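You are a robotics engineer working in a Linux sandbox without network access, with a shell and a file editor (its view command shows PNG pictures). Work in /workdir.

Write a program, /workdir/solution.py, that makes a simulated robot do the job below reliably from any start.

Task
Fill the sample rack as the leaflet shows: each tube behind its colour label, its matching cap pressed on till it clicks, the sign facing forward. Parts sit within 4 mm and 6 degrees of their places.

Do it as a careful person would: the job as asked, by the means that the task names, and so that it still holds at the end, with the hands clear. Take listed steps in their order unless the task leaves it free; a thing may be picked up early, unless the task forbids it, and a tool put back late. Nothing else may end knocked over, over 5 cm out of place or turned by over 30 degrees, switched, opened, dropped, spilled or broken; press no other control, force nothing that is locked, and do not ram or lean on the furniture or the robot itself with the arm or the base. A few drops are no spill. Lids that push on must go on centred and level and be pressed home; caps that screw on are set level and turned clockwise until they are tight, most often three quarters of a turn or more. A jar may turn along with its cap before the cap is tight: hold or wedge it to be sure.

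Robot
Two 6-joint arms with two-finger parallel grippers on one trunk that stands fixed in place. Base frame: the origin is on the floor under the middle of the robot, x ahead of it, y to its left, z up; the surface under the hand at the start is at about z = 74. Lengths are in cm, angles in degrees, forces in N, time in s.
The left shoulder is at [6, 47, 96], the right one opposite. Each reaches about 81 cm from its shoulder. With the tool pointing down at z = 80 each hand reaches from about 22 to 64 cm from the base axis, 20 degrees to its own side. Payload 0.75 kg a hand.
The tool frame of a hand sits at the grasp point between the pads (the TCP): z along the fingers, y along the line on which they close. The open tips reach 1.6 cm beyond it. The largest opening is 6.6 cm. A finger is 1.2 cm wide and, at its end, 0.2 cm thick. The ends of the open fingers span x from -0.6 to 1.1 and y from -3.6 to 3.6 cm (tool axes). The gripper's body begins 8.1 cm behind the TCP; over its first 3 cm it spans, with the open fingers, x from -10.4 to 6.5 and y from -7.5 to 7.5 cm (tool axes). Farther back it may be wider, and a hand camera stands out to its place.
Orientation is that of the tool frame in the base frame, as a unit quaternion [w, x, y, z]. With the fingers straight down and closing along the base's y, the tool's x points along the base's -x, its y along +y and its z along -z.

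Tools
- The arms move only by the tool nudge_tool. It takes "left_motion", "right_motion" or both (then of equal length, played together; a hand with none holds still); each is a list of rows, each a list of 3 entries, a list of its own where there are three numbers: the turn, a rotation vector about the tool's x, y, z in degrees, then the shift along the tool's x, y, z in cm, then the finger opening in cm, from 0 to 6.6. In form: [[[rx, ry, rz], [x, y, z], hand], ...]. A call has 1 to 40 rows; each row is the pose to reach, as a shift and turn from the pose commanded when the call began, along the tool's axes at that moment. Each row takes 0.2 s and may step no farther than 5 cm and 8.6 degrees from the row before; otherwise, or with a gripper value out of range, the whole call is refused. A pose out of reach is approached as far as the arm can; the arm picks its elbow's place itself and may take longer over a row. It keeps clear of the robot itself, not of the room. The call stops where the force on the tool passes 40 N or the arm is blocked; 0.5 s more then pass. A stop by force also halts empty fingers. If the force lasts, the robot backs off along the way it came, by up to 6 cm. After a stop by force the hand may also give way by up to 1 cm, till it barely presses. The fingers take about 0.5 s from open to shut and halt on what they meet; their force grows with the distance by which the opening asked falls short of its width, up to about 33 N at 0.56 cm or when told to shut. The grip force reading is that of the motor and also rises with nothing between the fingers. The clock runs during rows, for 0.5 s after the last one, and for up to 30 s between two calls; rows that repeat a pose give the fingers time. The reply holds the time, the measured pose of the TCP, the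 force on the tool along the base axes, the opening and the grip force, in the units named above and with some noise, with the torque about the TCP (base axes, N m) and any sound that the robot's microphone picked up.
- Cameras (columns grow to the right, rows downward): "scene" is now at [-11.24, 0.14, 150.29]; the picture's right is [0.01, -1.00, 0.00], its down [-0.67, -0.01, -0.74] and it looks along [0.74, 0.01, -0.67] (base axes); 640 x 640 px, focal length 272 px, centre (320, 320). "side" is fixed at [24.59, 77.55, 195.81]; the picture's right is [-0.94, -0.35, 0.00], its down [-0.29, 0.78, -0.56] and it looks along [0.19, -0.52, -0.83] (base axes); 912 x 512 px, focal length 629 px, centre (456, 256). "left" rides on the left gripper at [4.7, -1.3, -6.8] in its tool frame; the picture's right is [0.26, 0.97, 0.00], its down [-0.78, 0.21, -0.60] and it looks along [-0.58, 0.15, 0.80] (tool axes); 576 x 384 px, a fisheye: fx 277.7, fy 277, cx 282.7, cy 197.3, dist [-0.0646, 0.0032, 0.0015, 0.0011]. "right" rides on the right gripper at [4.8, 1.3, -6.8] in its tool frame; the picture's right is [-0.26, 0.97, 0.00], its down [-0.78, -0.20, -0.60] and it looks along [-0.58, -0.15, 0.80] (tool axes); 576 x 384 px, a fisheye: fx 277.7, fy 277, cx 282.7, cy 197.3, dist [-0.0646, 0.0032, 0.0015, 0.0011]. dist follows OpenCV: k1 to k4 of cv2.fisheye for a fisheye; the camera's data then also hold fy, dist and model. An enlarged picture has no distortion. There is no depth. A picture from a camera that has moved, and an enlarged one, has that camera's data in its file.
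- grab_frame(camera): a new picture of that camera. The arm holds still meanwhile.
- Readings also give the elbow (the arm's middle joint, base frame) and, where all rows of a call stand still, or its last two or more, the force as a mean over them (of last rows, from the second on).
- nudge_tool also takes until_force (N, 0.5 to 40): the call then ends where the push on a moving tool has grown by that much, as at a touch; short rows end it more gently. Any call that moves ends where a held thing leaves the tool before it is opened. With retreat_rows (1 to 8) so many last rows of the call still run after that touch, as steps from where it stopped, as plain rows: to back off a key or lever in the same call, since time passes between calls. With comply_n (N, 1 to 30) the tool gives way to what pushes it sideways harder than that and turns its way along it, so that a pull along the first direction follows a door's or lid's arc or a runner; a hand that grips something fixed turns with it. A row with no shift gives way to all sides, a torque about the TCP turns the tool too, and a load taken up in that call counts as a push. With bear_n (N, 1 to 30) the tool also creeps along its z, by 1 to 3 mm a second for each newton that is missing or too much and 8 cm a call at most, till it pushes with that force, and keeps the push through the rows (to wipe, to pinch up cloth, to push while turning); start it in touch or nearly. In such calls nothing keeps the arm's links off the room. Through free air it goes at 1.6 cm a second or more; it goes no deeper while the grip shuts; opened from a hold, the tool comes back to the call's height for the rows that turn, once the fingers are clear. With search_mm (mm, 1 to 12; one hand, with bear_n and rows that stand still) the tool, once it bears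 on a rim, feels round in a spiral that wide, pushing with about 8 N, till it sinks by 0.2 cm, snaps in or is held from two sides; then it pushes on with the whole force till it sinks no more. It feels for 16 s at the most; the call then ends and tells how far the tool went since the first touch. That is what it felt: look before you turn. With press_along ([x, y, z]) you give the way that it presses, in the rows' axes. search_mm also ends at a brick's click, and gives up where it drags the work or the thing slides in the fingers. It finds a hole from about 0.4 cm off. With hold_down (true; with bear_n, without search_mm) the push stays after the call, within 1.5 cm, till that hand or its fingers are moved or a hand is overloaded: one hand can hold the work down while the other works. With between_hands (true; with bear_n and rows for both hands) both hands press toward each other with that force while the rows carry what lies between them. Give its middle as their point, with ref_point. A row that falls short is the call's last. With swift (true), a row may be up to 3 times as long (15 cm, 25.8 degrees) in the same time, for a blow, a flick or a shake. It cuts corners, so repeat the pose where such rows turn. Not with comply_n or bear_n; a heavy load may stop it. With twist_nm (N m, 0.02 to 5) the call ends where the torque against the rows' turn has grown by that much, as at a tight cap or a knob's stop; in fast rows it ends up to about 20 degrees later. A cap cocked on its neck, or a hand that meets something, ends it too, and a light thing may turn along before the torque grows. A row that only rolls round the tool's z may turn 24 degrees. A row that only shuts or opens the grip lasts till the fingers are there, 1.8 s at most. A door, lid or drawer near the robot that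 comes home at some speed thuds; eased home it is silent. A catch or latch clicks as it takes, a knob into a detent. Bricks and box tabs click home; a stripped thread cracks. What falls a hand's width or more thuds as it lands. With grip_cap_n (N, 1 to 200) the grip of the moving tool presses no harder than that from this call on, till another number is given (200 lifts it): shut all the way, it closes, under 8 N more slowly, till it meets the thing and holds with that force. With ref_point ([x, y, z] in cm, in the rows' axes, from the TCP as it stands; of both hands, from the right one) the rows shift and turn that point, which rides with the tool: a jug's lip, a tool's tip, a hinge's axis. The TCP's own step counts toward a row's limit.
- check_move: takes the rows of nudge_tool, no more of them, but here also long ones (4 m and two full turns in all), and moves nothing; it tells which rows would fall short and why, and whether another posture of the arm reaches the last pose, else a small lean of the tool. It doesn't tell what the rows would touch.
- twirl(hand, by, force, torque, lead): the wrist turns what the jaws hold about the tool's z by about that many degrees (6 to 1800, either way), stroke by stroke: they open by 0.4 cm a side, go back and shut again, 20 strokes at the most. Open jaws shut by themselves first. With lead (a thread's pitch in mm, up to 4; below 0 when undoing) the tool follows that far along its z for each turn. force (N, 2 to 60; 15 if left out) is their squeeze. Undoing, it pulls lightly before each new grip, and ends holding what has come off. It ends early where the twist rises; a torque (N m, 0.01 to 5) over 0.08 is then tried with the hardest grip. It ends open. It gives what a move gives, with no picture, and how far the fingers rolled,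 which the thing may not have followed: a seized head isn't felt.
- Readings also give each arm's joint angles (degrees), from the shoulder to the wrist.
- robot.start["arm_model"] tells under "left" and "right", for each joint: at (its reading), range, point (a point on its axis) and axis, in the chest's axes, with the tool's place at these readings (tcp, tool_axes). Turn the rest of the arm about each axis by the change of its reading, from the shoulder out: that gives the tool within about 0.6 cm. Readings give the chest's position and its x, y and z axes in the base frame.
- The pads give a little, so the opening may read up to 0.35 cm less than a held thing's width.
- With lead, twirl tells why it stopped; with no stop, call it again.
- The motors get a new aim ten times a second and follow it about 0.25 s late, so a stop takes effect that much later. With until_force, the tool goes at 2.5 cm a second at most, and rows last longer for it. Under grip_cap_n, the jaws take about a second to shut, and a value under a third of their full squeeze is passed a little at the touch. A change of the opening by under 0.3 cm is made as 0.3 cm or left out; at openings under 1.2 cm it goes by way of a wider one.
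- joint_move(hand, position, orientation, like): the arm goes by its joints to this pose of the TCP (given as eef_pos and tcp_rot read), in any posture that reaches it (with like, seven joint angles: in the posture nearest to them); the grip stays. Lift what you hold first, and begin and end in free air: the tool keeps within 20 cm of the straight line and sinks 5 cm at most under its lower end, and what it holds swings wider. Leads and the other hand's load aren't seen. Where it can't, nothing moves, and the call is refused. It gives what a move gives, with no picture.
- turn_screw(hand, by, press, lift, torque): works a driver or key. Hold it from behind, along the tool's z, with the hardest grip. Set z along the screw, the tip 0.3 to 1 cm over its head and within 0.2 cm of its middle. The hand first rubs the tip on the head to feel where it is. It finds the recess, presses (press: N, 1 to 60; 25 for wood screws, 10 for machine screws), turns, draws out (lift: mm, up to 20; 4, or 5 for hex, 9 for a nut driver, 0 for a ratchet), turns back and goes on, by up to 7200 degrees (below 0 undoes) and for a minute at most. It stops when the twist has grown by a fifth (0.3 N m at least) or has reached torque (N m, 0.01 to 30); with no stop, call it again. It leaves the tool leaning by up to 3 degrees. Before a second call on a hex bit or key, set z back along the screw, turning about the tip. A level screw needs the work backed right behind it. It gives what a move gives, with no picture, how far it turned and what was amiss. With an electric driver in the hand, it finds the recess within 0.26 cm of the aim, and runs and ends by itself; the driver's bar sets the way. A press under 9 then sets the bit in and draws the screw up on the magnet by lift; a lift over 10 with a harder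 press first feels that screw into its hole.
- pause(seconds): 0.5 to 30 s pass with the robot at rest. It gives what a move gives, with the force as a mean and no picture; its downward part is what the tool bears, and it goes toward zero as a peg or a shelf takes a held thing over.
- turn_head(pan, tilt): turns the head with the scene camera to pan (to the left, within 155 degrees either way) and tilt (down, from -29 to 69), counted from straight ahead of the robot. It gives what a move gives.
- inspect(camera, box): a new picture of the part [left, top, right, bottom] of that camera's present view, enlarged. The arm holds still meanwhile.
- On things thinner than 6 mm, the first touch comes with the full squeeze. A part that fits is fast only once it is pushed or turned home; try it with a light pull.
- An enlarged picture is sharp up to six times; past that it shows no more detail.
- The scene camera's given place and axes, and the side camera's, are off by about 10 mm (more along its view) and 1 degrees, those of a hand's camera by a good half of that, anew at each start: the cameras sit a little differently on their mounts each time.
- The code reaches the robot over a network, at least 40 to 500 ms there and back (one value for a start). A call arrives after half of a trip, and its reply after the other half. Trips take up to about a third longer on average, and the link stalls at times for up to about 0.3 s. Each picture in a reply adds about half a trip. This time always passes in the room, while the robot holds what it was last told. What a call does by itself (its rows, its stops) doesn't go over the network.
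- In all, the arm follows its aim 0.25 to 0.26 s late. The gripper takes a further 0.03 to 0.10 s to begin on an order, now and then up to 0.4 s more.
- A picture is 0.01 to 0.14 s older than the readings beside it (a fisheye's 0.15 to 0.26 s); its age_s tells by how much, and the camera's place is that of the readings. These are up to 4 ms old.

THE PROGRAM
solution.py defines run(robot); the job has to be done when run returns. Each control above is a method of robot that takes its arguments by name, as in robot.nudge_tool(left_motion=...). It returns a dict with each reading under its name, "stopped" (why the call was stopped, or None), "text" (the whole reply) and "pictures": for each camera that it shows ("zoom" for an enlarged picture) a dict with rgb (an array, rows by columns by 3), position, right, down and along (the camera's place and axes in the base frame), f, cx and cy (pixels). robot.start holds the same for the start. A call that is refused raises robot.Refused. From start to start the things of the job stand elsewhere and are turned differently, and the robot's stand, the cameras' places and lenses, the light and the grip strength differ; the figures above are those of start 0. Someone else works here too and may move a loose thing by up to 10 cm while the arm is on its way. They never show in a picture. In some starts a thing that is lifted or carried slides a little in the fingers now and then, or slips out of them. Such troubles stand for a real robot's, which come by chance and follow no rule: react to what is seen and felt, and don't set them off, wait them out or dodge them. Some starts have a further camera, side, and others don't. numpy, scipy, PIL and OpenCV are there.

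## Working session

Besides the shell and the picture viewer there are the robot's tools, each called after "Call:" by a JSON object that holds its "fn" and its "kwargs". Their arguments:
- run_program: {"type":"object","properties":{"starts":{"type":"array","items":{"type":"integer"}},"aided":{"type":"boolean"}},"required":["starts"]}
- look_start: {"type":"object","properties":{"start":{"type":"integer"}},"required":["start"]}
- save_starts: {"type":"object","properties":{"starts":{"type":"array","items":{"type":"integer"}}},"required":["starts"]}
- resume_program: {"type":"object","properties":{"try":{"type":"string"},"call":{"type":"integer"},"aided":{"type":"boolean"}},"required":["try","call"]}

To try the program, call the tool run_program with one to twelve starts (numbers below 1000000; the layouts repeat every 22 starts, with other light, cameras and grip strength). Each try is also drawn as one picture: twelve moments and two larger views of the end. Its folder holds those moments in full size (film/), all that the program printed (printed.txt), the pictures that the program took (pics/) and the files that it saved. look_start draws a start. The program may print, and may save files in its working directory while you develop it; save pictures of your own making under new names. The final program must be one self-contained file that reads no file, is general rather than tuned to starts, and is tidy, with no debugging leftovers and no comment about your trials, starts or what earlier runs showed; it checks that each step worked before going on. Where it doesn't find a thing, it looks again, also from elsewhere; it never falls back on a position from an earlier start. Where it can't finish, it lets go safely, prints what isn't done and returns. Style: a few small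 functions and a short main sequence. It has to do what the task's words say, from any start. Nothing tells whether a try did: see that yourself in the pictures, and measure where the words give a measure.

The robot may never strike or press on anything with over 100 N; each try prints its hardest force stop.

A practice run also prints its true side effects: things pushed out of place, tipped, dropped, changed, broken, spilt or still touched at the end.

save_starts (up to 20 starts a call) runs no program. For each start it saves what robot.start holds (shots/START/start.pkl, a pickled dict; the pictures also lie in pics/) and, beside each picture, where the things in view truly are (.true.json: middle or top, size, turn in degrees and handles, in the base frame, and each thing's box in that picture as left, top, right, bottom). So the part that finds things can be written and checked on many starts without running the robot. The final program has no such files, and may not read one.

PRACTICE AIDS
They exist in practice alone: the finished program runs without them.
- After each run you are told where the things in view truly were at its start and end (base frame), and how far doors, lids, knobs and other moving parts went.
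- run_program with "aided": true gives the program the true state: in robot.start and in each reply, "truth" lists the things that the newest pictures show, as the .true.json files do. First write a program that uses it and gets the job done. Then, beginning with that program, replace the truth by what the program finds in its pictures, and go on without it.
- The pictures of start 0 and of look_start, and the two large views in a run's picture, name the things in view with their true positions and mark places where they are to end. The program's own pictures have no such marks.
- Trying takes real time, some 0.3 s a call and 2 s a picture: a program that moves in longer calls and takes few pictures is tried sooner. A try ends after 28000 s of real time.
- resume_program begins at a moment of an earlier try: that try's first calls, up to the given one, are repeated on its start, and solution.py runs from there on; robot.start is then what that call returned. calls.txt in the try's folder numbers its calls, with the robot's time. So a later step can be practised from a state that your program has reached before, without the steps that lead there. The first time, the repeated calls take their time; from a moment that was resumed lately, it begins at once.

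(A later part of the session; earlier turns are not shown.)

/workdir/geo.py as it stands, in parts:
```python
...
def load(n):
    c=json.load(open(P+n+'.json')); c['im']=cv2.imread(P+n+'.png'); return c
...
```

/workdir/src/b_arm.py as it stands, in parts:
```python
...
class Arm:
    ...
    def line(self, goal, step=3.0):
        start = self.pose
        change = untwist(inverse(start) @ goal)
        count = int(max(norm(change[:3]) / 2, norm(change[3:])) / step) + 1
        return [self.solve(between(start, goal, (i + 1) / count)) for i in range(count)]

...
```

View /workdir/v/m.png

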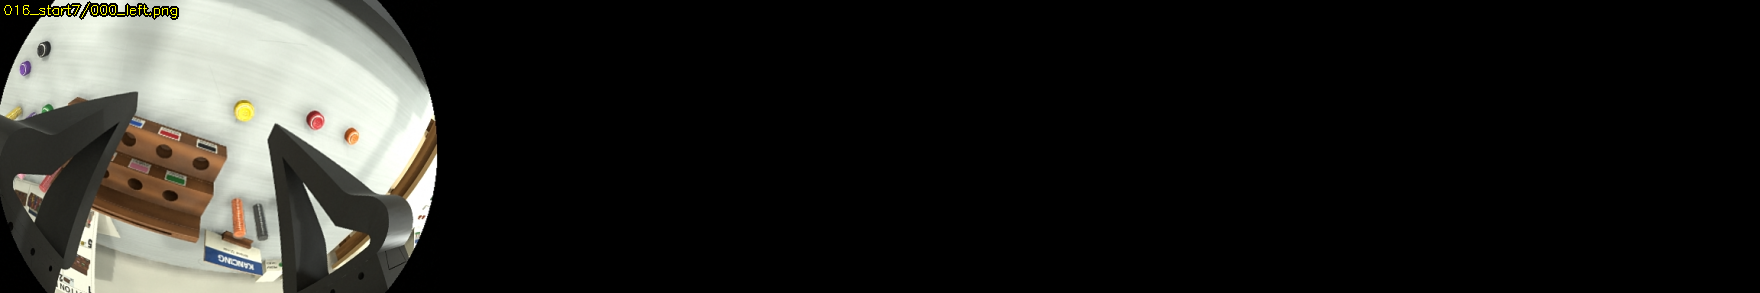

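```bash
cd /workdir && ls && ls src dev runs && cat src/a_geometry.py src/b_arm.py
```

```text
a1.py
a2.py
a3.py
a4.py
a5.py
a6.py
a7.py
all_truth.txt
b1.py
b2.py
b3.py
b4.py
b5.py
b6.py
dev
fing.pkl
geo.py
geo2.py
mont.py
obs.pkl
obs2.pkl
pics
runs
shots
solution.py
src
start0
v
dev:
dbg.py
e1.py
e2.py
e3.py
e4.py
e5.py
e6.py
e7.py
e8.py
e9.py
exlib.py
kin.py
vis0.py

runs:
003_start0
004_start11
005_start11
006_start11
007_start11
007_start19
007_start7
008_start19
009_start19
010_start11
010_start19
011_start19
012_start19
013_start19
014_start7
015_start7
016_start7

src:
a_geometry.py
b_arm.py
import itertools

import cv2
import numpy as np
from scipy.optimize import least_squares
from scipy.spatial.transform import Rotation

X, Y, Z = np.eye(3)


# ---------------------------------------------------------------- frames

def turn(axis, degrees):
    return cv2.Rodrigues(np.radians(degrees) * np.asarray(axis, float))[0]


def frame(rotation=np.eye(3), position=(0, 0, 0)):
    pose = np.eye(4)
    pose[:3, :3], pose[:3, 3] = rotation, position
    return pose


def shift(vector):
    return frame(position=vector)


def inverse(pose):
    return frame(pose[:3, :3].T, -pose[:3, :3].T @ pose[:3, 3])


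def apply(pose, points):
    return np.asarray(points) @ pose[:3, :3].T + pose[:3, 3]


def twist(vector):
    """The pose for a rotation vector (degrees) followed by a shift (cm)."""
    return frame(turn(vector[:3], 1), vector[3:6])


def untwist(pose):
    return np.r_[Rotation.from_matrix(pose[:3, :3]).as_rotvec(degrees=True), pose[:3, 3]]


def norm(vectors):
    return np.linalg.norm(vectors, axis=-1)


def unit(vectors):
    return vectors / (norm(vectors)[..., None] + 1e-12)


def wrap(degrees):
    return (degrees + 180) % 360 - 180


def bearing(vector):
    return np.degrees(np.arctan2(vector[1], vector[0]))


def angle(a, b):
    return np.degrees(np.arccos(np.clip(unit(a) @ unit(b), -1, 1)))


def swing(a, b):
    """The shortest rotation that takes direction a to direction b."""
    return turn(unit(np.cross(a, b)), angle(a, b))


def between(start, end, share):
    step = untwist(inverse(start) @ end)
    return start @ twist(step * share)


def leaning(azimuth, tilt):
    """Tool axes with the fingers leaning from straight down toward an azimuth."""
    return turn(Z, azimuth) @ turn(Y, 180 - tilt)


# ---------------------------------------------------------------- arms

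UPPER_ARM, FOREARM, HAND, ELBOW_BEND = 30.594, 30.0, 19.97, 11.31
JOINT_LOW = np.array([-170, -98, 22, -165, 10, -168])
JOINT_HIGH = np.array([170, 66, 165, 165, 120, 168])
JOINT_PLAY = np.array([[-0.1, -0.6, -0.7, -0.1, -0.3, -0.1], [0.1, 0.55, -0.1, 0.1, 0.1, 0.1]])
SHOULDER_LOAD = np.outer([-0.044, -0.016], [0, 1, 0, 0, 0, 0])


class Arm:
    """One arm. Poses are true ones: the joint readings plus the calibrated offsets."""

    def __init__(self, robot, side):
        self.robot, self.side = robot, side
        self.sign = 1 if side == "left" else -1
        self.shoulder = np.array([6, 47.0 * self.sign, 96])
        self.offset = np.zeros(6)
        self.play = JOINT_PLAY.copy()
        self.read(robot.start)
        self.aim, self.opening = self.joints.copy(), 6.6

    def forward(self, q):
        base = turn(Z, -self.sign * q[0])
        fore = base @ turn(Y, q[1] + q[2])
        tool = fore @ turn(Z, -self.sign * q[3]) @ turn(Y, q[4]) @ turn(Z, -self.sign * q[5])
        elbow = self.shoulder + UPPER_ARM * (base @ turn(Y, q[1] + ELBOW_BEND))[:, 2]
        return frame(tool, elbow + FOREARM * fore[:, 2] + HAND * tool[:, 2])

    def solve(self, pose):
        """Joint angles for a pose, with the elbow up and the wrist bent down."""
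        wrist = pose[:3, 3] - HAND * pose[:3, 2] - self.shoulder
        span, azimuth = norm(wrist), bearing(wrist)
        cosines = [(UPPER_ARM ** 2 + span ** 2 - FOREARM ** 2) / (2 * UPPER_ARM * span),
                   (span ** 2 - UPPER_ARM ** 2 - FOREARM ** 2) / (2 * UPPER_ARM * FOREARM)]
        lift, bend = np.degrees(np.arccos(np.clip(cosines, -1, 1)))
        upper = angle(wrist, Z) - lift
        rest = (turn(Z, azimuth) @ turn(Y, upper + bend)).T @ pose[:3, :3]
        return np.array([-self.sign * azimuth, upper - ELBOW_BEND, bend + ELBOW_BEND,
                         -self.sign * bearing(rest[:, 2]), angle(rest[:, 2], Z),
                         -self.sign * bearing(rest[2] * [-1, 1, 0])])

    def margin(self, pose):
        """Degrees between the joints at a pose and their limits; negative where out of reach."""
        q = self.solve(pose)
        return min((q - JOINT_LOW).min(), (JOINT_HIGH - q).min())

    def read(self, reply):
        w, x, y, z = reply[self.side + "_tcp_rot"]
        rotation = Rotation.from_quat([x, y, z, w]).as_matrix()
        self.joints = self.solve(frame(rotation, reply[self.side + "_eef_pos"]))
        self.width = reply[self.side + "_gripper_width"]
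        self.reply = reply

    @property
    def pose(self):
        return self.forward(self.joints + self.offset)

    def slack(self, q):
        """How far the command lies from each joint as it creeps down (row 0) or up (row 1)."""
        reach = UPPER_ARM * np.sin(np.radians(q[1] + ELBOW_BEND)) + FOREARM * np.sin(np.radians(q[1] + q[2]))
        return self.play + reach * SHOULDER_LOAD

    def lead(self, path):
        """Joint commands along a path of true angles, and the way each joint turns last."""
        aims, last, way = [], self.joints, np.zeros(6)
        for q in np.array(path) - self.offset:
            way = np.where(abs(q - last) > 0.08, np.sign(q - last), way)
            ahead = np.choose(way > 0, self.slack(q))
            aims += [np.where(way == 0, self.aim, angles + ahead) for angles in ([q] if aims else [last, q])]
            last = np.where(abs(q - last) > 0.08, q, last)
        return aims, way

    def follow(self, path, free=True):
        """Follows a path of true joint angles; in free air it also learns the joints' play."""
        aims, way = self.lead(path)
        self.send(aims + aims[-1:])
        if free and not self.reply["stopped"]:
            surplus = self.aim - self.joints - self.slack(self.joints)
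            self.play += 0.5 * np.clip(surplus, -1, 1) * [way < 0, way > 0]
            self.play += np.maximum(self.play[0] - self.play[1], 0) * [way > 0, way < 0] * [[-1], [1]]
        return self.reply

    def rows(self, aims):
        origin = inverse(self.forward(self.aim))
        steps = [untwist(origin @ self.forward(q)) for q in aims]
        return [[step[:3].tolist(), step[3:].tolist(), float(self.opening)] for step in steps]

    def send(self, aims, **options):
        """Plays joint commands, cut into rows and calls of allowed length."""
        fine = []
        for start, end in zip([self.aim] + list(aims), aims):
            for count in itertools.count(1):
                piece = np.linspace(start, end, count + 1)
                poses = [self.forward(q) for q in piece]
                steps = np.array([untwist(inverse(a) @ b) for a, b in zip(poses, poses[1:])])
                if norm(steps[:, :3]).max() < 7.5 and norm(steps[:, 3:]).max() < 4.5:
                    break
            fine += list(piece[1:])
        for first in range(0, len(fine), 40):
            part = fine[first:first + 40]
            self.read(self.robot.nudge_tool(**{self.side + "_motion": self.rows(part)}, **options))
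            self.aim = part[-1]
            if self.reply["stopped"]:
                self.aim = self.joints.copy()
                break
        return self.reply

    def line(self, goal, step=3.0):
        start = self.pose
        change = untwist(inverse(start) @ goal)
        count = int(max(norm(change[:3]) / 2, norm(change[3:])) / step) + 1
        return [self.solve(between(start, goal, (i + 1) / count)) for i in range(count)]

    def move(self, goal, step=3.0, free=True):
        return self.follow(self.line(goal, step), free)

    def travel(self, goal):
        return self.follow([self.solve(goal)])

    def anchor(self):
        """Makes the commanded pose known again by commanding the present one outright."""
        self.aim = self.joints + self.slack(self.joints).mean(0)
        pose = self.forward(self.aim)
        x, y, z, w = Rotation.from_matrix(pose[:3, :3]).as_quat()
        self.read(self.robot.joint_move(hand=self.side, position=pose[:3, 3].tolist(),
                                        orientation=[w, x, y, z], like=np.insert(self.aim, 2, 0).tolist()))

    def settle(self, goal, point=(0, 0, 0), within=0.12, tries=5):
        """Brings a point that rides with the tool to where it lies at the goal pose."""
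        for _ in range(tries):
            miss = apply(goal, point) - apply(self.pose, point)
            if norm(miss * [1, 1, 0.4]) < within and angle(goal[:3, 2], self.pose[:3, 2]) < 0.8:
                return True
            self.move(goal)
        return False

    def grip(self, opening, **options):
        self.opening = opening
        return self.send([self.aim] * 3, **options)
```

```bash
cd /workdir && cat dev/dbg.py dev/e9.py && cat dev/vis0.py
```

```text
# ---- development only
import pickle, builtins, warnings, time, traceback
warnings.simplefilter('ignore')
np.set_printoptions(precision=2,suppress=True,linewidth=220)
_F=open('out.txt','w'); LOG=[]
def say(*a): builtins.print(*a,file=_F); _F.flush()
class Spy:
    def __init__(s,robot):
        s._r=robot; s.start=robot.start; s.Refused=robot.Refused; s.n=0; s.truth={}; s._keep('start',{},robot.start)
    def _keep(s,name,kw,r):
        d={k:v for k,v in r.items() if k not in('pictures',)}
        d['call']=name; d['n']=s.n; d['kw']={k:v for k,v in kw.items() if 'motion' not in k}
        d['pictures']={c:{k:v for k,v in p.items() if k!='rgb'} for c,p in r.get('pictures',{}).items()}
        s.truth.update({t['name']:t for t in r.get('truth',[])})
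        LOG.append(d); s.last=r
    def __getattr__(s,name):
        def f(**kw):
            r=getattr(s._r,name)(**kw); s.n+=1; s._keep(name,kw,r); return r
        return f
def save(): pickle.dump(LOG,open('log.pkl','wb'))
def extra(r):
    known=('time_s','left_','right_','chest','head','left joints','right joints')
    return ' | '.join(l for l in r['text'].split('\n') if not l.startswith(known))
def show(a,tag,goal=None):
    r=a.reply; e=''
    if goal is not None:
        d=untwist(a.pose@inverse(goal)); e=f'err {a.pose[:3,3]-goal[:3,3]} {d[:3]}'
    say(f"#{a.robot.n} {r['time_s']:.1f} {tag} {a.side[0]}",a.pose[:3,3],e,'u',a.aim-a.joints,'f',np.array(r[a.side+'_ft_force']),'w',a.width,r['stopped'] or '',extra(r))
KNOWN={34.0:0}
CAL={19:([1.23,0.59,-0.2,-4.16,0.26,-0.73],[-0.88,-0.02,-0.54,2.69,0.08,-0.53]),11:([1.54,-0.16,0.36,-3.45,-2.8,-0.15],[-0.58,-0.15,0.04,1.61,-0.08,-0.7]),7:([-0.95,-0.15,-0.44,2.46,0.38,0.16],[-1.18,-0.19,0.46,2.95,-0.29,1.13])}
def setup(robot):
    robot=Spy(robot); A=Arm(robot,'left'),Arm(robot,'right')
    x=robot.truth['sample rack']['centre'][0]; n={53.7:19,56.2:11,54.4:7}[x]
    for a,c in zip(A,CAL[n]):
        a.offset=np.array(c); a.anchor(); a.travel(frame(leaning(0,0),[30,45*a.sign,105]))
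    robot.grab_frame(camera='scene')
    return robot,A
def tr(robot,name):
    t=robot.truth[name]; return t['centre'],t.get('tilt'),t['foot_top_z'],t['yaw']
def rack_pose(robot):
    t=robot.truth['sample rack']; return frame(turn(Z,t['yaw']),[*t['centre'][:2],74])
def zoom(robot,a,box=(90,0,490,240)): return robot.inspect(camera=a.side,box=list(box))
def about(p,R): return shift(p)@frame(R)@shift(-np.array(p))
def scene_zoom(robot,H,h):
    v=robot.start['pictures']['scene']; d=np.array(H)-v['position']; w=[v['cx']+v['f']*d@v['right']/(d@v['along']),v['cy']+v['f']*d@v['down']/(d@v['along'])]
    return robot.inspect(camera='scene',box=[int(w[0]-h),int(w[1]-h),int(w[0]+h),int(w[1]+h)])
def run(robot):
    robot,(L,R)=setup(robot); name='header sign'
    t=robot.truth[name]; S=frame(turn(Z,t['yaw']),[*t['centre'][:2],74])
    def state(tag): show(L,tag); say('    ',tr(robot,name))
    def tool(al,be,lean,w,flip):
        top=apply(about([0,-2,0],turn(X,al)),[0,.25,10])
        return S@frame(turn(X,be)@turn(Y,180-lean),top)@shift([0,-w/2,1.3])@frame(turn(Z,flip))@shift([-.2,0,0])
    best=None
    for flip in (0,180):
        al=next((a for a in range(0,60) if L.margin(tool(a,a,18,.5,flip))>3 and L.margin(tool(a,a,18,.5,flip)@shift([0,0,-4]))>3),None)
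        be=next(((b,l) for b in range(0,65) for l in (18,10,0,-10,-20) if L.margin(tool(0,b,l,6,flip))>3 and L.margin(shift([0,0,5])@tool(0,b,l,6,flip)@shift([0,0,-4]))>3),None)
        say(flip,al,be)
        if al is not None and be and best is None: best=flip,al,be
    flip,al,(be,l0)=best
    def look(): zoom(robot,L,(90,40,490,380)); scene_zoom(robot,t['centre'],45)
    G=tool(0,be,l0,6,flip); L.opening=6.6; L.travel(shift([-8,0,14])@G); L.move(shift([0,0,1])@G@shift([0,0,-5])); L.move(G,1); state('at'); look(); say(L.joints)
    for k,w in ((1/3,4.8),(2/3,3.2),(1,1.8)):
        L.opening=w; L.move(tool(al*k,be+(al-be)*k,l0+(18-l0)*k,w,flip),.7); state('tip'); say(L.joints)
    look(); L.opening=0; L.move(tool(al,al,18,.5,flip)); L.grip(0); state('shut'); look()
    up=S[:3,:3]@turn(X,al)@Z; P=L.pose
    for i in (1.5,3,5): L.move(shift(up*i)@P,.7,False); state('lift')
    look()
    G=frame(turn(Z,-90)@turn(Y,180-18)@turn(Z,flip),[42,25,100]); L.move(shift([-10,0,6])@L.pose); L.travel(G); state('near'); robot.grab_frame(camera='left'); scene_zoom(robot,[42,25,95],60); scene_zoom(robot,t['centre'],45)
    save()
import numpy as np, cv2
from scipy.spatial.transform import Rotation as Rot
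def frame(R=np.eye(3),p=(0,0,0)):
    T=np.eye(4); T[:3,:3]=R; T[:3,3]=p; return T
def inv(T): return frame(T[:3,:3].T,-T[:3,:3].T@T[:3,3])
def app(T,P): return np.asarray(P)@T[:3,:3].T+T[:3,3]
def twist(x): return frame(cv2.Rodrigues(np.radians(np.array(x[:3],float)))[0],x[3:6])
def untwist(T): return np.r_[np.degrees(Rot.from_matrix(T[:3,:3]).as_rotvec()),T[:3,3]]
def unit(v): return v/np.linalg.norm(v,axis=-1,keepdims=True)
class View:
    def __init__(s,pic):
        s.rgb=pic['rgb'] if pic['rgb'].ndim==3 else cv2.imdecode(pic['rgb'],1)[...,::-1]
        s.pose=frame(Rot.from_matrix(np.array([pic['right'],pic['down'],pic['along']]).T).as_matrix(),pic['position'])
        s.f=np.array([pic['f'],pic.get('fy',pic['f'])]); s.dist=pic.get('dist')
        s.mid=np.array([pic['cx'],pic['cy']])-(.5 if s.dist is None else 0)
        s.log=np.log(s.rgb.astype(np.float32)+12)
        s.h,s.w=s.rgb.shape[:2]
    def pixels(s,P):
        if s.dist is None: return P[...,:2]/np.maximum(P[...,2:],1e-3)*s.f+s.mid
        r=np.hypot(P[...,0],P[...,1])+1e-9; a=np.arctan2(r,P[...,2]); k=s.dist
        return P[...,:2]*(a*(1+a*a*(k[0]+a*a*(k[1]+a*a*(k[2]+a*a*k[3]))))/r)[...,None]*s.f+s.mid
    def inside(s,u,m=3): return (u[...,0]>m)&(u[...,1]>m)&(u[...,0]<s.w-1-m)&(u[...,1]<s.h-1-m)
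def sample(im,u):
    return cv2.remap(im,u[...,0].astype(np.float32),u[...,1].astype(np.float32),cv2.INTER_LINEAR,borderMode=cv2.BORDER_REPLICATE)
G=dict(yw=5.4,ym=-1.3,h1=3.6,h2=6.8,yb=1.9,yf=-4.5,pitch=6.5,xb0=-8.125,xf0=-11.375,sx=10.15,s0=6.0,s1=6.7,lw=1.83,lz0=1.0,lz1=3.4,lu0=4.2,lu1=6.6,r=1.39,H=11.8,X=15.,y0=-7.3,y1=7.3)
def rack_edges(G):
    """points, tangents, inward directions, kind: 0 outline, 1 dark inside, 2 bright inside"""
    g=type('g',(),G); out=[]
    def line(a,b,inw,kind,n,face,face2=None):
        a,b=np.array(a,float),np.array(b,float)
        for t in (np.arange(n)+.5)/n: out.append(np.r_[a+(b-a)*t,unit(b-a),inw,face,face if face2 is None else face2,kind])
    X,Y,Z=np.eye(3)
    prof=[(g.y0,0),(g.y0,g.h1),(g.ym,g.h1),(g.ym,g.h2),(g.yw,g.h2),(g.yw,g.H),(g.y1,g.H),(g.y1,0)]
    faces=[-Y,Z,-Y,Z,-Y,Z,Y,-Z]
    for i in range(7):
        a,b=prof[i],prof[i+1]; n=int(np.hypot(a[0]-b[0],a[1]-b[1])/.5)
        for s in (-1,1): line((s*g.X,*a),(s*g.X,*b),-unit(s*X+faces[i]),0,n,faces[i],s*X)
    for i in (1,3,5,6): line((-g.X,*prof[i]),(g.X,*prof[i]),-unit(faces[i-1]+faces[i]),0,40,faces[i-1],faces[i])
    for x0,y,z,yl,z0,z1 in ((g.xb0,g.yb,g.h2,g.ym,g.lu0,g.lu1),(g.xf0,g.yf,g.h1,g.y0,g.lz0,g.lz1)):
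        for i in range(4):
            x=x0+i*g.pitch
            for a in np.arange(32)*np.pi/16+np.pi/32:
                c,s=np.cos(a),np.sin(a); out.append(np.r_[x+g.r*c,y+g.r*s,z,-s,c,0,-c,-s,0,Z,Z,1])
            for s in (-1,1): line((x+s*g.lw,yl,z0),(x+s*g.lw,yl,z1),-s*X,2,5,-Y)
            line((x-g.lw,yl,z0),(x+g.lw,yl,z0),Z,2,7,-Y); line((x-g.lw,yl,z1),(x+g.lw,yl,z1),-Z,2,7,-Y)
    line((-g.sx,g.s0,g.H),(g.sx,g.s0,g.H),Y,1,24,Z); line((-g.sx,g.s1,g.H),(g.sx,g.s1,g.H),-Y,1,24,Z)
    for s in (-1,1): line((s*g.sx,g.s0+.15,g.H),(s*g.sx,g.s1-.15,g.H),-s*X,1,2,Z)
    return np.array(out)
def hits_rack(P,D,G=G,lo=.05,hi=1e3):
    hit=np.zeros(len(P),bool)
    for a,b in (((-15,G['y0'],0),(15,G['y1'],G['h1'])),((-15,G['ym'],0),(15,G['y1'],G['h2'])),((-15,G['yw'],0),(15,G['y1'],G['H']))):
        t0,t1=(np.array(a)+.02-P)/(D+1e-9),(np.array(b)-.02-P)/(D+1e-9)
        hit|=np.maximum(np.minimum(t0,t1).max(1),lo)<np.minimum(np.maximum(t0,t1).min(1),hi)
    return hit
def visible(E,eye):
    P=E[:,:3]; D=unit(eye-P); a=(E[:,9:12]*D).sum(1); b=(E[:,12:15]*D).sum(1)
    ok=np.where(E[:,15]==0,a*b<0,a>.2)&~hits_rack(P,D)
    return ok&((E[:,15]>0)|~hits_rack(P-.15*E[:,6:9],-D))
def contour(v,T,E):
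    u=v.pixels(app(T,E[:,:3])); t=unit(v.pixels(app(T,E[:,:3]+.01*E[:,3:6]))-u); n=np.c_[-t[:,1],t[:,0]]
    return u,n*np.sign((n*(v.pixels(app(T,E[:,:3]+.01*E[:,6:9]))-u)).sum(1))[:,None]
def features(v):
    L=v.log; lum=L.mean(2); wood=L[...,0]-L[...,2]
    return np.dstack([wood-lum,-lum,lum-wood])
WEIGHTS=np.array([[.2,-.4,-1],[-.5,-.35,-.15],[0,.4,.6]])
def find_edges(F,u,n,kind,reach):
    t=np.arange(-reach-1,reach+1.1,.5); tang=np.c_[-n[:,1],n[:,0]]
    prof=sum(sample(F,u[:,None]+t[None,:,None]*n[:,None]+k*tang[:,None]) for k in (-1,0,1))/3
    prof=np.einsum('ntc,nc->nt',prof,WEIGHTS[kind])/(prof.mean((1,2))+10)[:,None]
    g=prof[:,4:]-prof[:,:-4]; t=t[2:-2]
    i=np.argmax(np.minimum(g,.6+.2*g)*(1-.3*(t/reach)**2),1).clip(1,len(t)-2); k=np.arange(len(u))
    a,b,c=g[k,i-1],g[k,i],g[k,i+1]
    off=t[i]+.25*np.clip((a-c)/np.minimum(a-2*b+c,-1e-6),-1,1)
    return off,b
def fit_rack(v,T,E=None,reaches=(12,8,5,3,2,2)):
    E0=rack_edges(G) if E is None else E; F=cv2.GaussianBlur(v.rgb.astype(np.float32),(0,0),.7)
    for reach in reaches:
        ok=visible(E0,inv(T)[:3,3])&(app(T,E0[:,:3])[:,2]>2); idx=np.flatnonzero(ok); E=E0[ok]
        u,n=contour(v,T,E); ok=v.inside(u,reach+2); E,u,n,idx=E[ok],u[ok],n[ok],idx[ok]
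        off,st=find_edges(F,u,n,E[:,15].astype(int),reach)
        P=app(T,E[:,:3]); J=np.array([((v.pixels(app(twist(e*1e-3),P))-u)*n).sum(1)*1e3 for e in np.eye(6)]).T
        w0=np.clip(st/.3-.3,0,1); x=np.zeros(6)
        for s in (reach/2,reach/3,reach/4,reach/5,reach/6):
            w=w0/(1+((off-J@x)/max(s,.3))**2)**2
            x=np.linalg.solve(J.T@(J*w[:,None])+np.eye(6)*.3,J.T@(w*off))
        T=twist(x)@T; r=off-J@x
    good=(w0>.3)&(abs(r)<1)
    return T,dict(idx=idx,u=u+n*off[:,None],n=n,r=r,good=good,w=w,frac=good.mean(),rms=np.sqrt(np.mean(r[good]**2)))
def coarse(v,T,span=8,step=.7):
    E=rack_edges(G); E=E[visible(E,inv(T)[:3,3])&(app(T,E[:,:3])[:,2]>2)][::2]
    u,n=contour(v,T,E); kind=E[:,15].astype(int); sig=step*np.pi/180*v.f[0]*.5
    F=cv2.GaussianBlur(features(v),(0,0),sig); gx,gy=cv2.Sobel(F,-1,1,0)*sig/8,cv2.Sobel(F,-1,0,1)*sig/8
    P=app(T,E[:,:3]); best=(-1,None); a=np.arange(-span,span+.01,step)
    for roll in np.arange(-6,6.1,1.5):
        X=np.array([(i,j,roll) for i in a for j in a]); R=Rot.from_rotvec(X,degrees=True).as_matrix()
        U=v.pixels(np.einsum('kij,nj->kni',R,P)); ok=v.inside(U); I=np.round(U*ok[...,None]).astype(int)
        g=gx[I[...,1],I[...,0],kind]*n[:,0]+gy[I[...,1],I[...,0],kind]*n[:,1]
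        sc=(np.clip(g,-.05,.15)*ok).sum(1); k=sc.argmax()
        if sc[k]>best[0]: best=(sc[k],R[k])
    return frame(best[1])@T
def draw(v,info,k=1):
    im=cv2.resize(v.rgb[...,::-1].copy(),None,fx=k,fy=k)
    for u,g in zip(info['u'],info['good']): cv2.circle(im,tuple(np.round((u+.5)*k-.5).astype(int)),1,(0,255,0) if g else (0,0,255),-1)
    return im
```

View /workdir/start0/pics/000_scene.png

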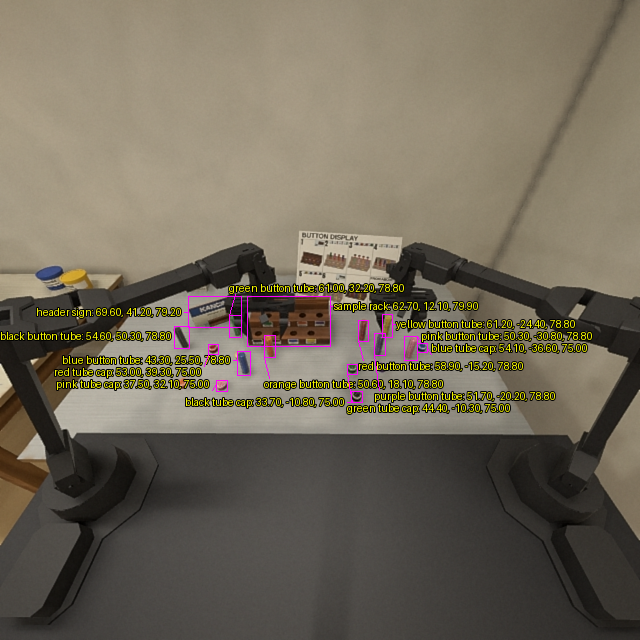

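View /workdir/start0/pics/000_side.png

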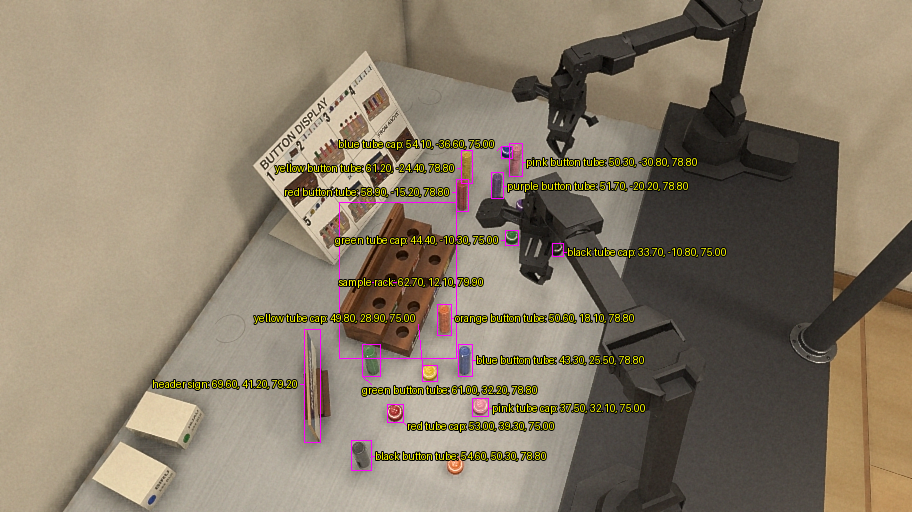

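```bash
cd /workdir && head -c 1500 all_truth.txt; echo; ls shots/0 shots/0/pics; cat shots/0/pics/*side.true.json | head -c 2500; echo; cat dev/e7.py dev/e8.py
```

```text
== 0 ['scene', 'right', 'left', 'side'] [32.92, 12.94, 102.71] [37.54, -18.44, 101.25] [0.9, 42.3] [0.01, 0.0, 95.99] [-1.1240e+01  1.4000e-01  1.5029e+02]
   sample rack [62.7, 12.1, 79.9] [30.0, 14.6, 11.8] -89.0 0 [74.0, 85.8]
   black button tube [54.6, 50.3, 78.8] [2.7, 2.7, 9.5] -45.0 0 [74.0, 83.5]
   red button tube [58.9, -15.2, 78.8] [2.7, 2.7, 9.5] -67.0 0 [74.0, 83.5]
   blue button tube [43.3, 25.5, 78.8] [2.7, 2.7, 9.5] -112.0 0 [74.0, 83.5]
   yellow button tube [61.2, -24.4, 78.8] [2.7, 2.7, 9.5] -121.0 0 [74.0, 83.5]
   green button tube [61.0, 32.2, 78.8] [2.7, 2.7, 9.5] -62.0 0 [74.0, 83.5]
   pink button tube [50.3, -30.8, 78.8] [2.7, 2.7, 9.5] -87.0 0 [74.0, 83.5]
   orange button tube [50.6, 18.1, 78.8] [2.7, 2.7, 9.5] -106.0 0 [74.0, 83.5]
   purple button tube [51.7, -20.2, 78.8] [2.7, 2.7, 9.5] -67.0 0 [74.0, 83.5]
   header sign [69.6, 41.2, 79.2] [20.0, 0.5, 9.5] -59.0 0 [74.5, 84.0]
   black tube cap [33.7, -10.8, 75.0] [3.2, 3.2, 1.9] 140.0 0 [74.0, 75.9]
   red tube cap [53.0, 39.3, 75.0] [3.2, 3.2, 1.9] -5.0 0 [74.0, 75.9]
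   blue tube cap [54.1, -36.6, 75.0] [3.2, 3.2, 1.9] -163.0 0 [74.0, 75.9]
   yellow tube cap [49.8, 28.9, 75.0] [3.2, 3.2, 1.9] -116.0 0 [74.0, 75.9]
   green tube cap [44.4, -10.3, 75.0] [3.2, 3.2, 1.9] -124.0 0 [74.0, 75.9]
   pink tube cap [37.5, 32.1, 75.0] [3.2, 3.2, 1.9] -45.0 0 [74.0, 75.9]
== 1 ['scene', 'right', 'left', 'side'] [34.18, 9.28, 101.87] [31.55, -16.09, 104.81] [-1.0, 40.8] [0.0, 0.0, 95.99] [-11.11  -0.1
shots/0:
pics
start.pkl

shots/0/pics:
000_left.json
000_left.png
000_left.true.json
000_right.json
000_right.png
000_right.true.json
000_scene.json
000_scene.png
000_scene.true.json
000_side.json
000_side.png
000_side.true.json
{"time_s": 0.0, "things": [{"name": "sample rack", "centre": [62.7, 12.1, 79.9], "size": [30.0, 14.6, 11.8], "yaw": -89.0, "tilt": 0, "foot_top_z": [74.0, 85.8], "box": [339, 202, 456, 358]}, {"name": "black button tube", "centre": [54.6, 50.3, 78.8], "size": [2.7, 2.7, 9.5], "yaw": -45.0, "tilt": 0, "foot_top_z": [74.0, 83.5], "box": [351, 440, 371, 470]}, {"name": "red button tube", "centre": [58.9, -15.2, 78.8], "size": [2.7, 2.7, 9.5], "yaw": -67.0, "tilt": 0, "foot_top_z": [74.0, 83.5], "box": [456, 179, 468, 211]}, {"name": "blue button tube", "centre": [43.3, 25.5, 78.8], "size": [2.7, 2.7, 9.5], "yaw": -112.0, "tilt": 0, "foot_top_z": [74.0, 83.5], "box": [458, 344, 472, 376]}, {"name": "yellow button tube", "centre": [61.2, -24.4, 78.8], "size": [2.7, 2.7, 9.5], "yaw": -121.0, "tilt": 0, "foot_top_z": [74.0, 83.5], "box": [461, 150, 472, 183]}, {"name": "green button tube", "centre": [61.0, 32.2, 78.8], "size": [2.7, 2.7, 9.5], "yaw": -62.0, "tilt": 0, "foot_top_z": [74.0, 83.5], "box": [362, 344, 380, 376]}, {"name": "pink button tube", "centre": [50.3, -30.8, 78.8], "size": [2.7, 2.7, 9.5], "yaw": -87.0, "tilt":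 0, "foot_top_z": [74.0, 83.5], "box": [509, 143, 522, 176]}, {"name": "orange button tube", "centre": [50.6, 18.1, 78.8], "size": [2.7, 2.7, 9.5], "yaw": -106.0, "tilt": 0, "foot_top_z": [74.0, 83.5], "box": [437, 304, 451, 335]}, {"name": "purple button tube", "centre": [51.7, -20.2, 78.8], "size": [2.7, 2.7, 9.5], "yaw": -67.0, "tilt": 0, "foot_top_z": [74.0, 83.5], "box": [491, 172, 503, 198]}, {"name": "header sign", "centre": [69.6, 41.2, 79.2], "size": [20.0, 0.5, 9.5], "yaw": -59.0, "tilt": 0, "foot_top_z": [74.5, 84.0], "box": [304, 329, 320, 442]}, {"name": "black tube cap", "centre": [33.7, -10.8, 75.0], "size": [3.2, 3.2, 1.9], "yaw": 140.0, "tilt": 0, "foot_top_z": [74.0, 75.9], "box": [552, 243, 563, 256]}, {"name": "red tube cap", "centre": [53.0, 39.3, 75.0], "size": [3.2, 3.2, 1.9], "yaw": -5.0, "tilt": 0, "foot_top_z": [74.0, 75.9], "box": [387, 404, 403, 422]}, {"name": "blue tube cap", "centre": [54.1, -36.6, 75.0], "size": [3.2, 3.2, 1.9], "yaw": -163.0, "tilt": 0, "foot_top_z": [74.0, 75.9], "box": [501, 146, 512, 158]}, {"name": "yellow tube cap", "centre": [49.8, 28.9, 75.0], "size": [3.2, 3.2, 1.9], "yaw": -116.0, "tilt": 0, "foot_top_z": [74.0, 75.9], "box": [422, 365, 437, 381]}, {"name": "green tube cap", "centre": [44.4, -10.3, 75.0], "size": [3.2, 3.2, 1.9], "yaw": -124.0, "tilt": 0, "foot_top_z": [74.0, 75.9
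def run(robot):
    robot,(L,R)=setup(robot); name='blue button tube'
    c=np.array(robot.truth[name]['centre']); p=np.r_[c[:2],81.6]
    G=frame(leaning(bearing(p-L.shoulder),22),p)
    L.opening=5; L.travel(shift([0,0,12])@G); L.move(shift([0,0,4])@G); zoom(robot,L); L.move(G,1); L.settle(G); show(L,'at',G); zoom(robot,L)
    L.grip(0); show(L,'shut',G); say(tr(robot,name)); zoom(robot,L)
    hold=inverse(L.pose)@shift([*robot.truth[name]['centre'][:2],74])
    L.move(shift([0,0,14])@G); zoom(robot,L); say(tr(robot,name))
    H=apply(rack_pose(robot),[-11.375,-4.5,3.6]); az=bearing(H-L.shoulder); spin=turn(Z,az-bearing(p-L.shoulder))
    u=turn(Z,az)@X; v=turn(Z,az)@Y
    def tool(pos,R=np.eye(3)): return frame(R@spin,pos)@inverse(hold)
    L.travel(tool(H+[0,0,8]))
    def state(tag):
        foot=(L.pose@hold)[:3,3]-H; t=tr(robot,name)
        say(f'#{robot.n} {L.reply["time_s"]}',tag,'foot',np.array([foot@u,foot@v,foot[2]]),'true',np.array([(t[0]-H)@u,(t[0]-H)@v]),t[1],round(t[2][0]-H[2],2),L.reply['left_ft_force'],L.reply['stopped'] or '',extra(L.reply))
    for mode in ('plain','search','tilt'):
      for du,dv in ((0,0),(.25,0),(-.25,0),(0,.25),(0,-.25))[:1 if mode=='plain' else 5]:
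        P=H+u*du+v*dv; say('--',mode,du,dv)
        if mode!='tilt':
            L.move(tool(P+[0,0,2])); L.move(tool(P+[0,0,.5]),1); L.settle(tool(P+[0,0,.5]),hold[:3,3]); state('hover'); zoom(robot,L,(200,0,440,140))
            L.move(tool(P+[0,0,-.6]),.3,free=False); state('down')
            if mode=='search':
                L.send([L.aim]*2,bear_n=8,search_mm=6,press_along=(L.forward(L.aim)[:3,:3].T@-Z).tolist()); state('search')
            else: L.move(tool(P+[0,0,-3]),.5,free=False); state('push')
        else:
            K=turn(v,-9)
            L.move(tool(P+u*.4+[0,0,2],K)); L.move(tool(P+u*.4+[0,0,.7],K),1); L.settle(tool(P+u*.4+[0,0,.7],K),hold[:3,3]); state('hover')
            L.move(tool(P+u*.4+[0,0,-.5],K),.3,free=False); state('down')
            L.follow([L.solve(tool(P+u*d+[0,0,-.7],K)) for d in np.linspace(.4,-.4,5)],False); state('slide'); zoom(robot,L,(200,0,440,140))
            L.move(tool(P+[0,0,-1.6]),.5,free=False); state('erect')
            L.move(tool(P+[0,0,-3]),.5,free=False); state('push')
        L.move(shift([0,0,4])@L.pose,1,free=False)
        if mode=='search': state('lifted'); L.anchor()
        L.move(tool(H+[0,0,5])); state('out')
    say(tr(robot,'sample rack'))
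    save()
def run(robot):
    robot,(L,R)=setup(robot); name='blue button tube'
    c=np.array(robot.truth[name]['centre']); p=np.r_[c[:2],82]
    def pick(p,at,op):
        G=frame(leaning(bearing(p-L.shoulder),22),p)@shift(-np.array(at))
        L.opening=op; L.travel(shift([0,0,16])@G); L.move(shift([0,0,4])@G); zoom(robot,L); L.move(G,1); L.settle(G); show(L,'at',G); zoom(robot,L)
        L.grip(0); show(L,'shut',G); zoom(robot,L); return G
    G=pick(p,[.2,0,.3],5)
    hold=inverse(L.pose)@shift([*robot.truth[name]['centre'][:2],74])
    L.move(shift([0,0,14])@G); zoom(robot,L); say(tr(robot,name))
    H=apply(rack_pose(robot),[-11.375,-4.5,3.6]); az=bearing(H-L.shoulder); spin=turn(Z,az-bearing(p-L.shoulder))
    u=turn(Z,az)@X; v=turn(Z,az)@Y
    def tool(pos,R=np.eye(3)): return frame(R@spin,pos)@inverse(hold)
    L.travel(tool(H+[0,0,8]))
    def state(tag):
        foot=(L.pose@hold)[:3,3]-H; t=tr(robot,name)
        say(f'#{robot.n} {L.reply["time_s"]}',tag,'foot',np.array([foot@u,foot@v,foot[2]]),'true',np.array([(t[0]-H)@u,(t[0]-H)@v]),t[1],round(t[2][0]-H[2],2),L.reply['left_ft_force'],L.width,L.reply['stopped'] or '',extra(L.reply))
    P=H-u*.08
    L.move(tool(P+[0,0,2]))
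    for i in range(5):
        L.move(tool(P+[0,0,.5]),1); L.settle(tool(P+[0,0,.5]),hold[:3,3]); state('hover')
        L.move(tool(P+[0,0,-.8]),.3,free=False); state('down')
        if tr(robot,name)[2][0]-H[2]<-.4: break
    L.move(tool(P+[0,0,-3]),.5,free=False); state('push'); L.grip(4.5); state('open'); L.move(shift([0,0,6])@L.pose); state('up'); zoom(robot,L)
    H=np.r_[robot.truth[name]['centre'][:2],robot.truth[name]['foot_top_z'][1]]; say(H)
    name='yellow tube cap'; p=np.r_[robot.truth[name]['centre'][:2],75.0]
    G=pick(p,[.3,0,.95],5.2); say(tr(robot,name))
    hold=inverse(L.pose)@shift([*robot.truth[name]['centre'][:2],74]); spin=turn(Z,az-bearing(p-L.shoulder))
    L.move(shift([0,0,16])@G); zoom(robot,L); say(tr(robot,name))
    L.travel(tool(H+[0,0,5]))
    for du,dv in ((0,0),(.2,0),(-.2,0),(0,.2),(0,-.2),(.4,0),(-.4,0),(0,.4),(0,0)):
        P=H+u*du+v*dv; say('--',du,dv)
        L.move(tool(P+[0,0,2])); L.move(tool(P+[0,0,.5]),1); L.settle(tool(P+[0,0,.5]),hold[:3,3]); state('hover'); zoom(robot,L,(160,40,440,320))
        L.move(tool(P+[0,0,-1.0]),.3,free=False); state('down'); say('   tube',tr(robot,'blue button tube'))
    zoom(robot,L,(160,40,440,320))
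    for i in range(7):
        L.send([L.solve(shift([0,0,-1])@L.forward(L.aim))]*2); state('press')
        if 'click' in L.reply['text']: break
    zoom(robot,L,(160,40,440,320))
    L.send([L.joints+L.slack(L.joints).mean(0)]*2); state('relax'); L.grip(5); L.move(shift([0,0,4])@L.pose); state('up'); zoom(robot,L,(160,0,440,280))
    L.travel(frame(leaning(0,0),[30,45,105]))
    v=robot.start['pictures']['scene']; d=H-v['position']; w=[v['cx']+v['f']*d@v['right']/(d@v['along']),v['cy']+v['f']*d@v['down']/(d@v['along'])]
    robot.inspect(camera='scene',box=[int(w[0]-25),int(w[1]-25),int(w[0]+25),int(w[1]+25)])
    say(tr(robot,'sample rack'),tr(robot,name),tr(robot,'blue button tube'))
    save()
```

```bash
cd /workdir && cat > dev/layouts.py <<'EOF'
import json,glob,numpy as np
def layout(n):
    d={}
    for f in sorted(glob.glob(f'/workdir/shots/{n}/pics/*.true.json')):
        for t in json.load(open(f))['things']: d[t['name']]=t
    return d
EOF
cat > m1.py <<'EOF'
import sys; sys.path.insert(0,'dev')
from layouts import *; import cv2
COL=dict(black=(0,0,0),red=(0,0,220),blue=(220,80,0),yellow=(0,200,220),green=(0,160,0),pink=(200,130,255),orange=(0,130,255),purple=(160,0,130))
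k=2.6; ims=[]
for n in range(22):
    d=layout(n); im=np.full((int(75*k),int(120*k),3),255,np.uint8)
    P=lambda p:(int((65-p[1])*k),int((90-p[0])*k))
    for s in (1,-1):
        cv2.circle(im,P((6,47*s)),int(59*k),(220,220,220),1); cv2.circle(im,P((6,47*s)),int(70*k),(200,200,240),1)
    for name,t in d.items():
        c=np.array(t['centre'][:2]); a=np.radians(t['yaw']); u=np.array([np.cos(a),np.sin(a)]); v=np.array([-u[1],u[0]])
        if 'tube' in name:
            cv2.circle(im,P(c),4,COL[name.split()[0]],-1 if 'button' in name else 1)
        else:
            w,h=t['size'][0]/2,t['size'][1]/2
            cv2.polylines(im,[np.array([P(c+u*i*w+v*j*h) for i,j in((1,1),(1,-1),(-1,-1),(-1,1))])],True,(40,70,130),1)
            if 'rack' in name: cv2.line(im,P(c+u*w+v*5.4),P(c-u*w+v*5.4),(40,70,130),2)
    cv2.putText(im,str(n),(5,15),0,.5,(0,0,0)); cv2.rectangle(im,(0,0),(im.shape[1]-1,im.shape[0]-1),(0,0,0)); ims.append(im)
ims+=[ims[0]*0+255]*2
cv2.imwrite('v/lay.png',np.vstack([np.hstack(ims[i*4:i*4+4]) for i in range(6)]))
EOF
python3 m1.py
```

```text
(no output)
```

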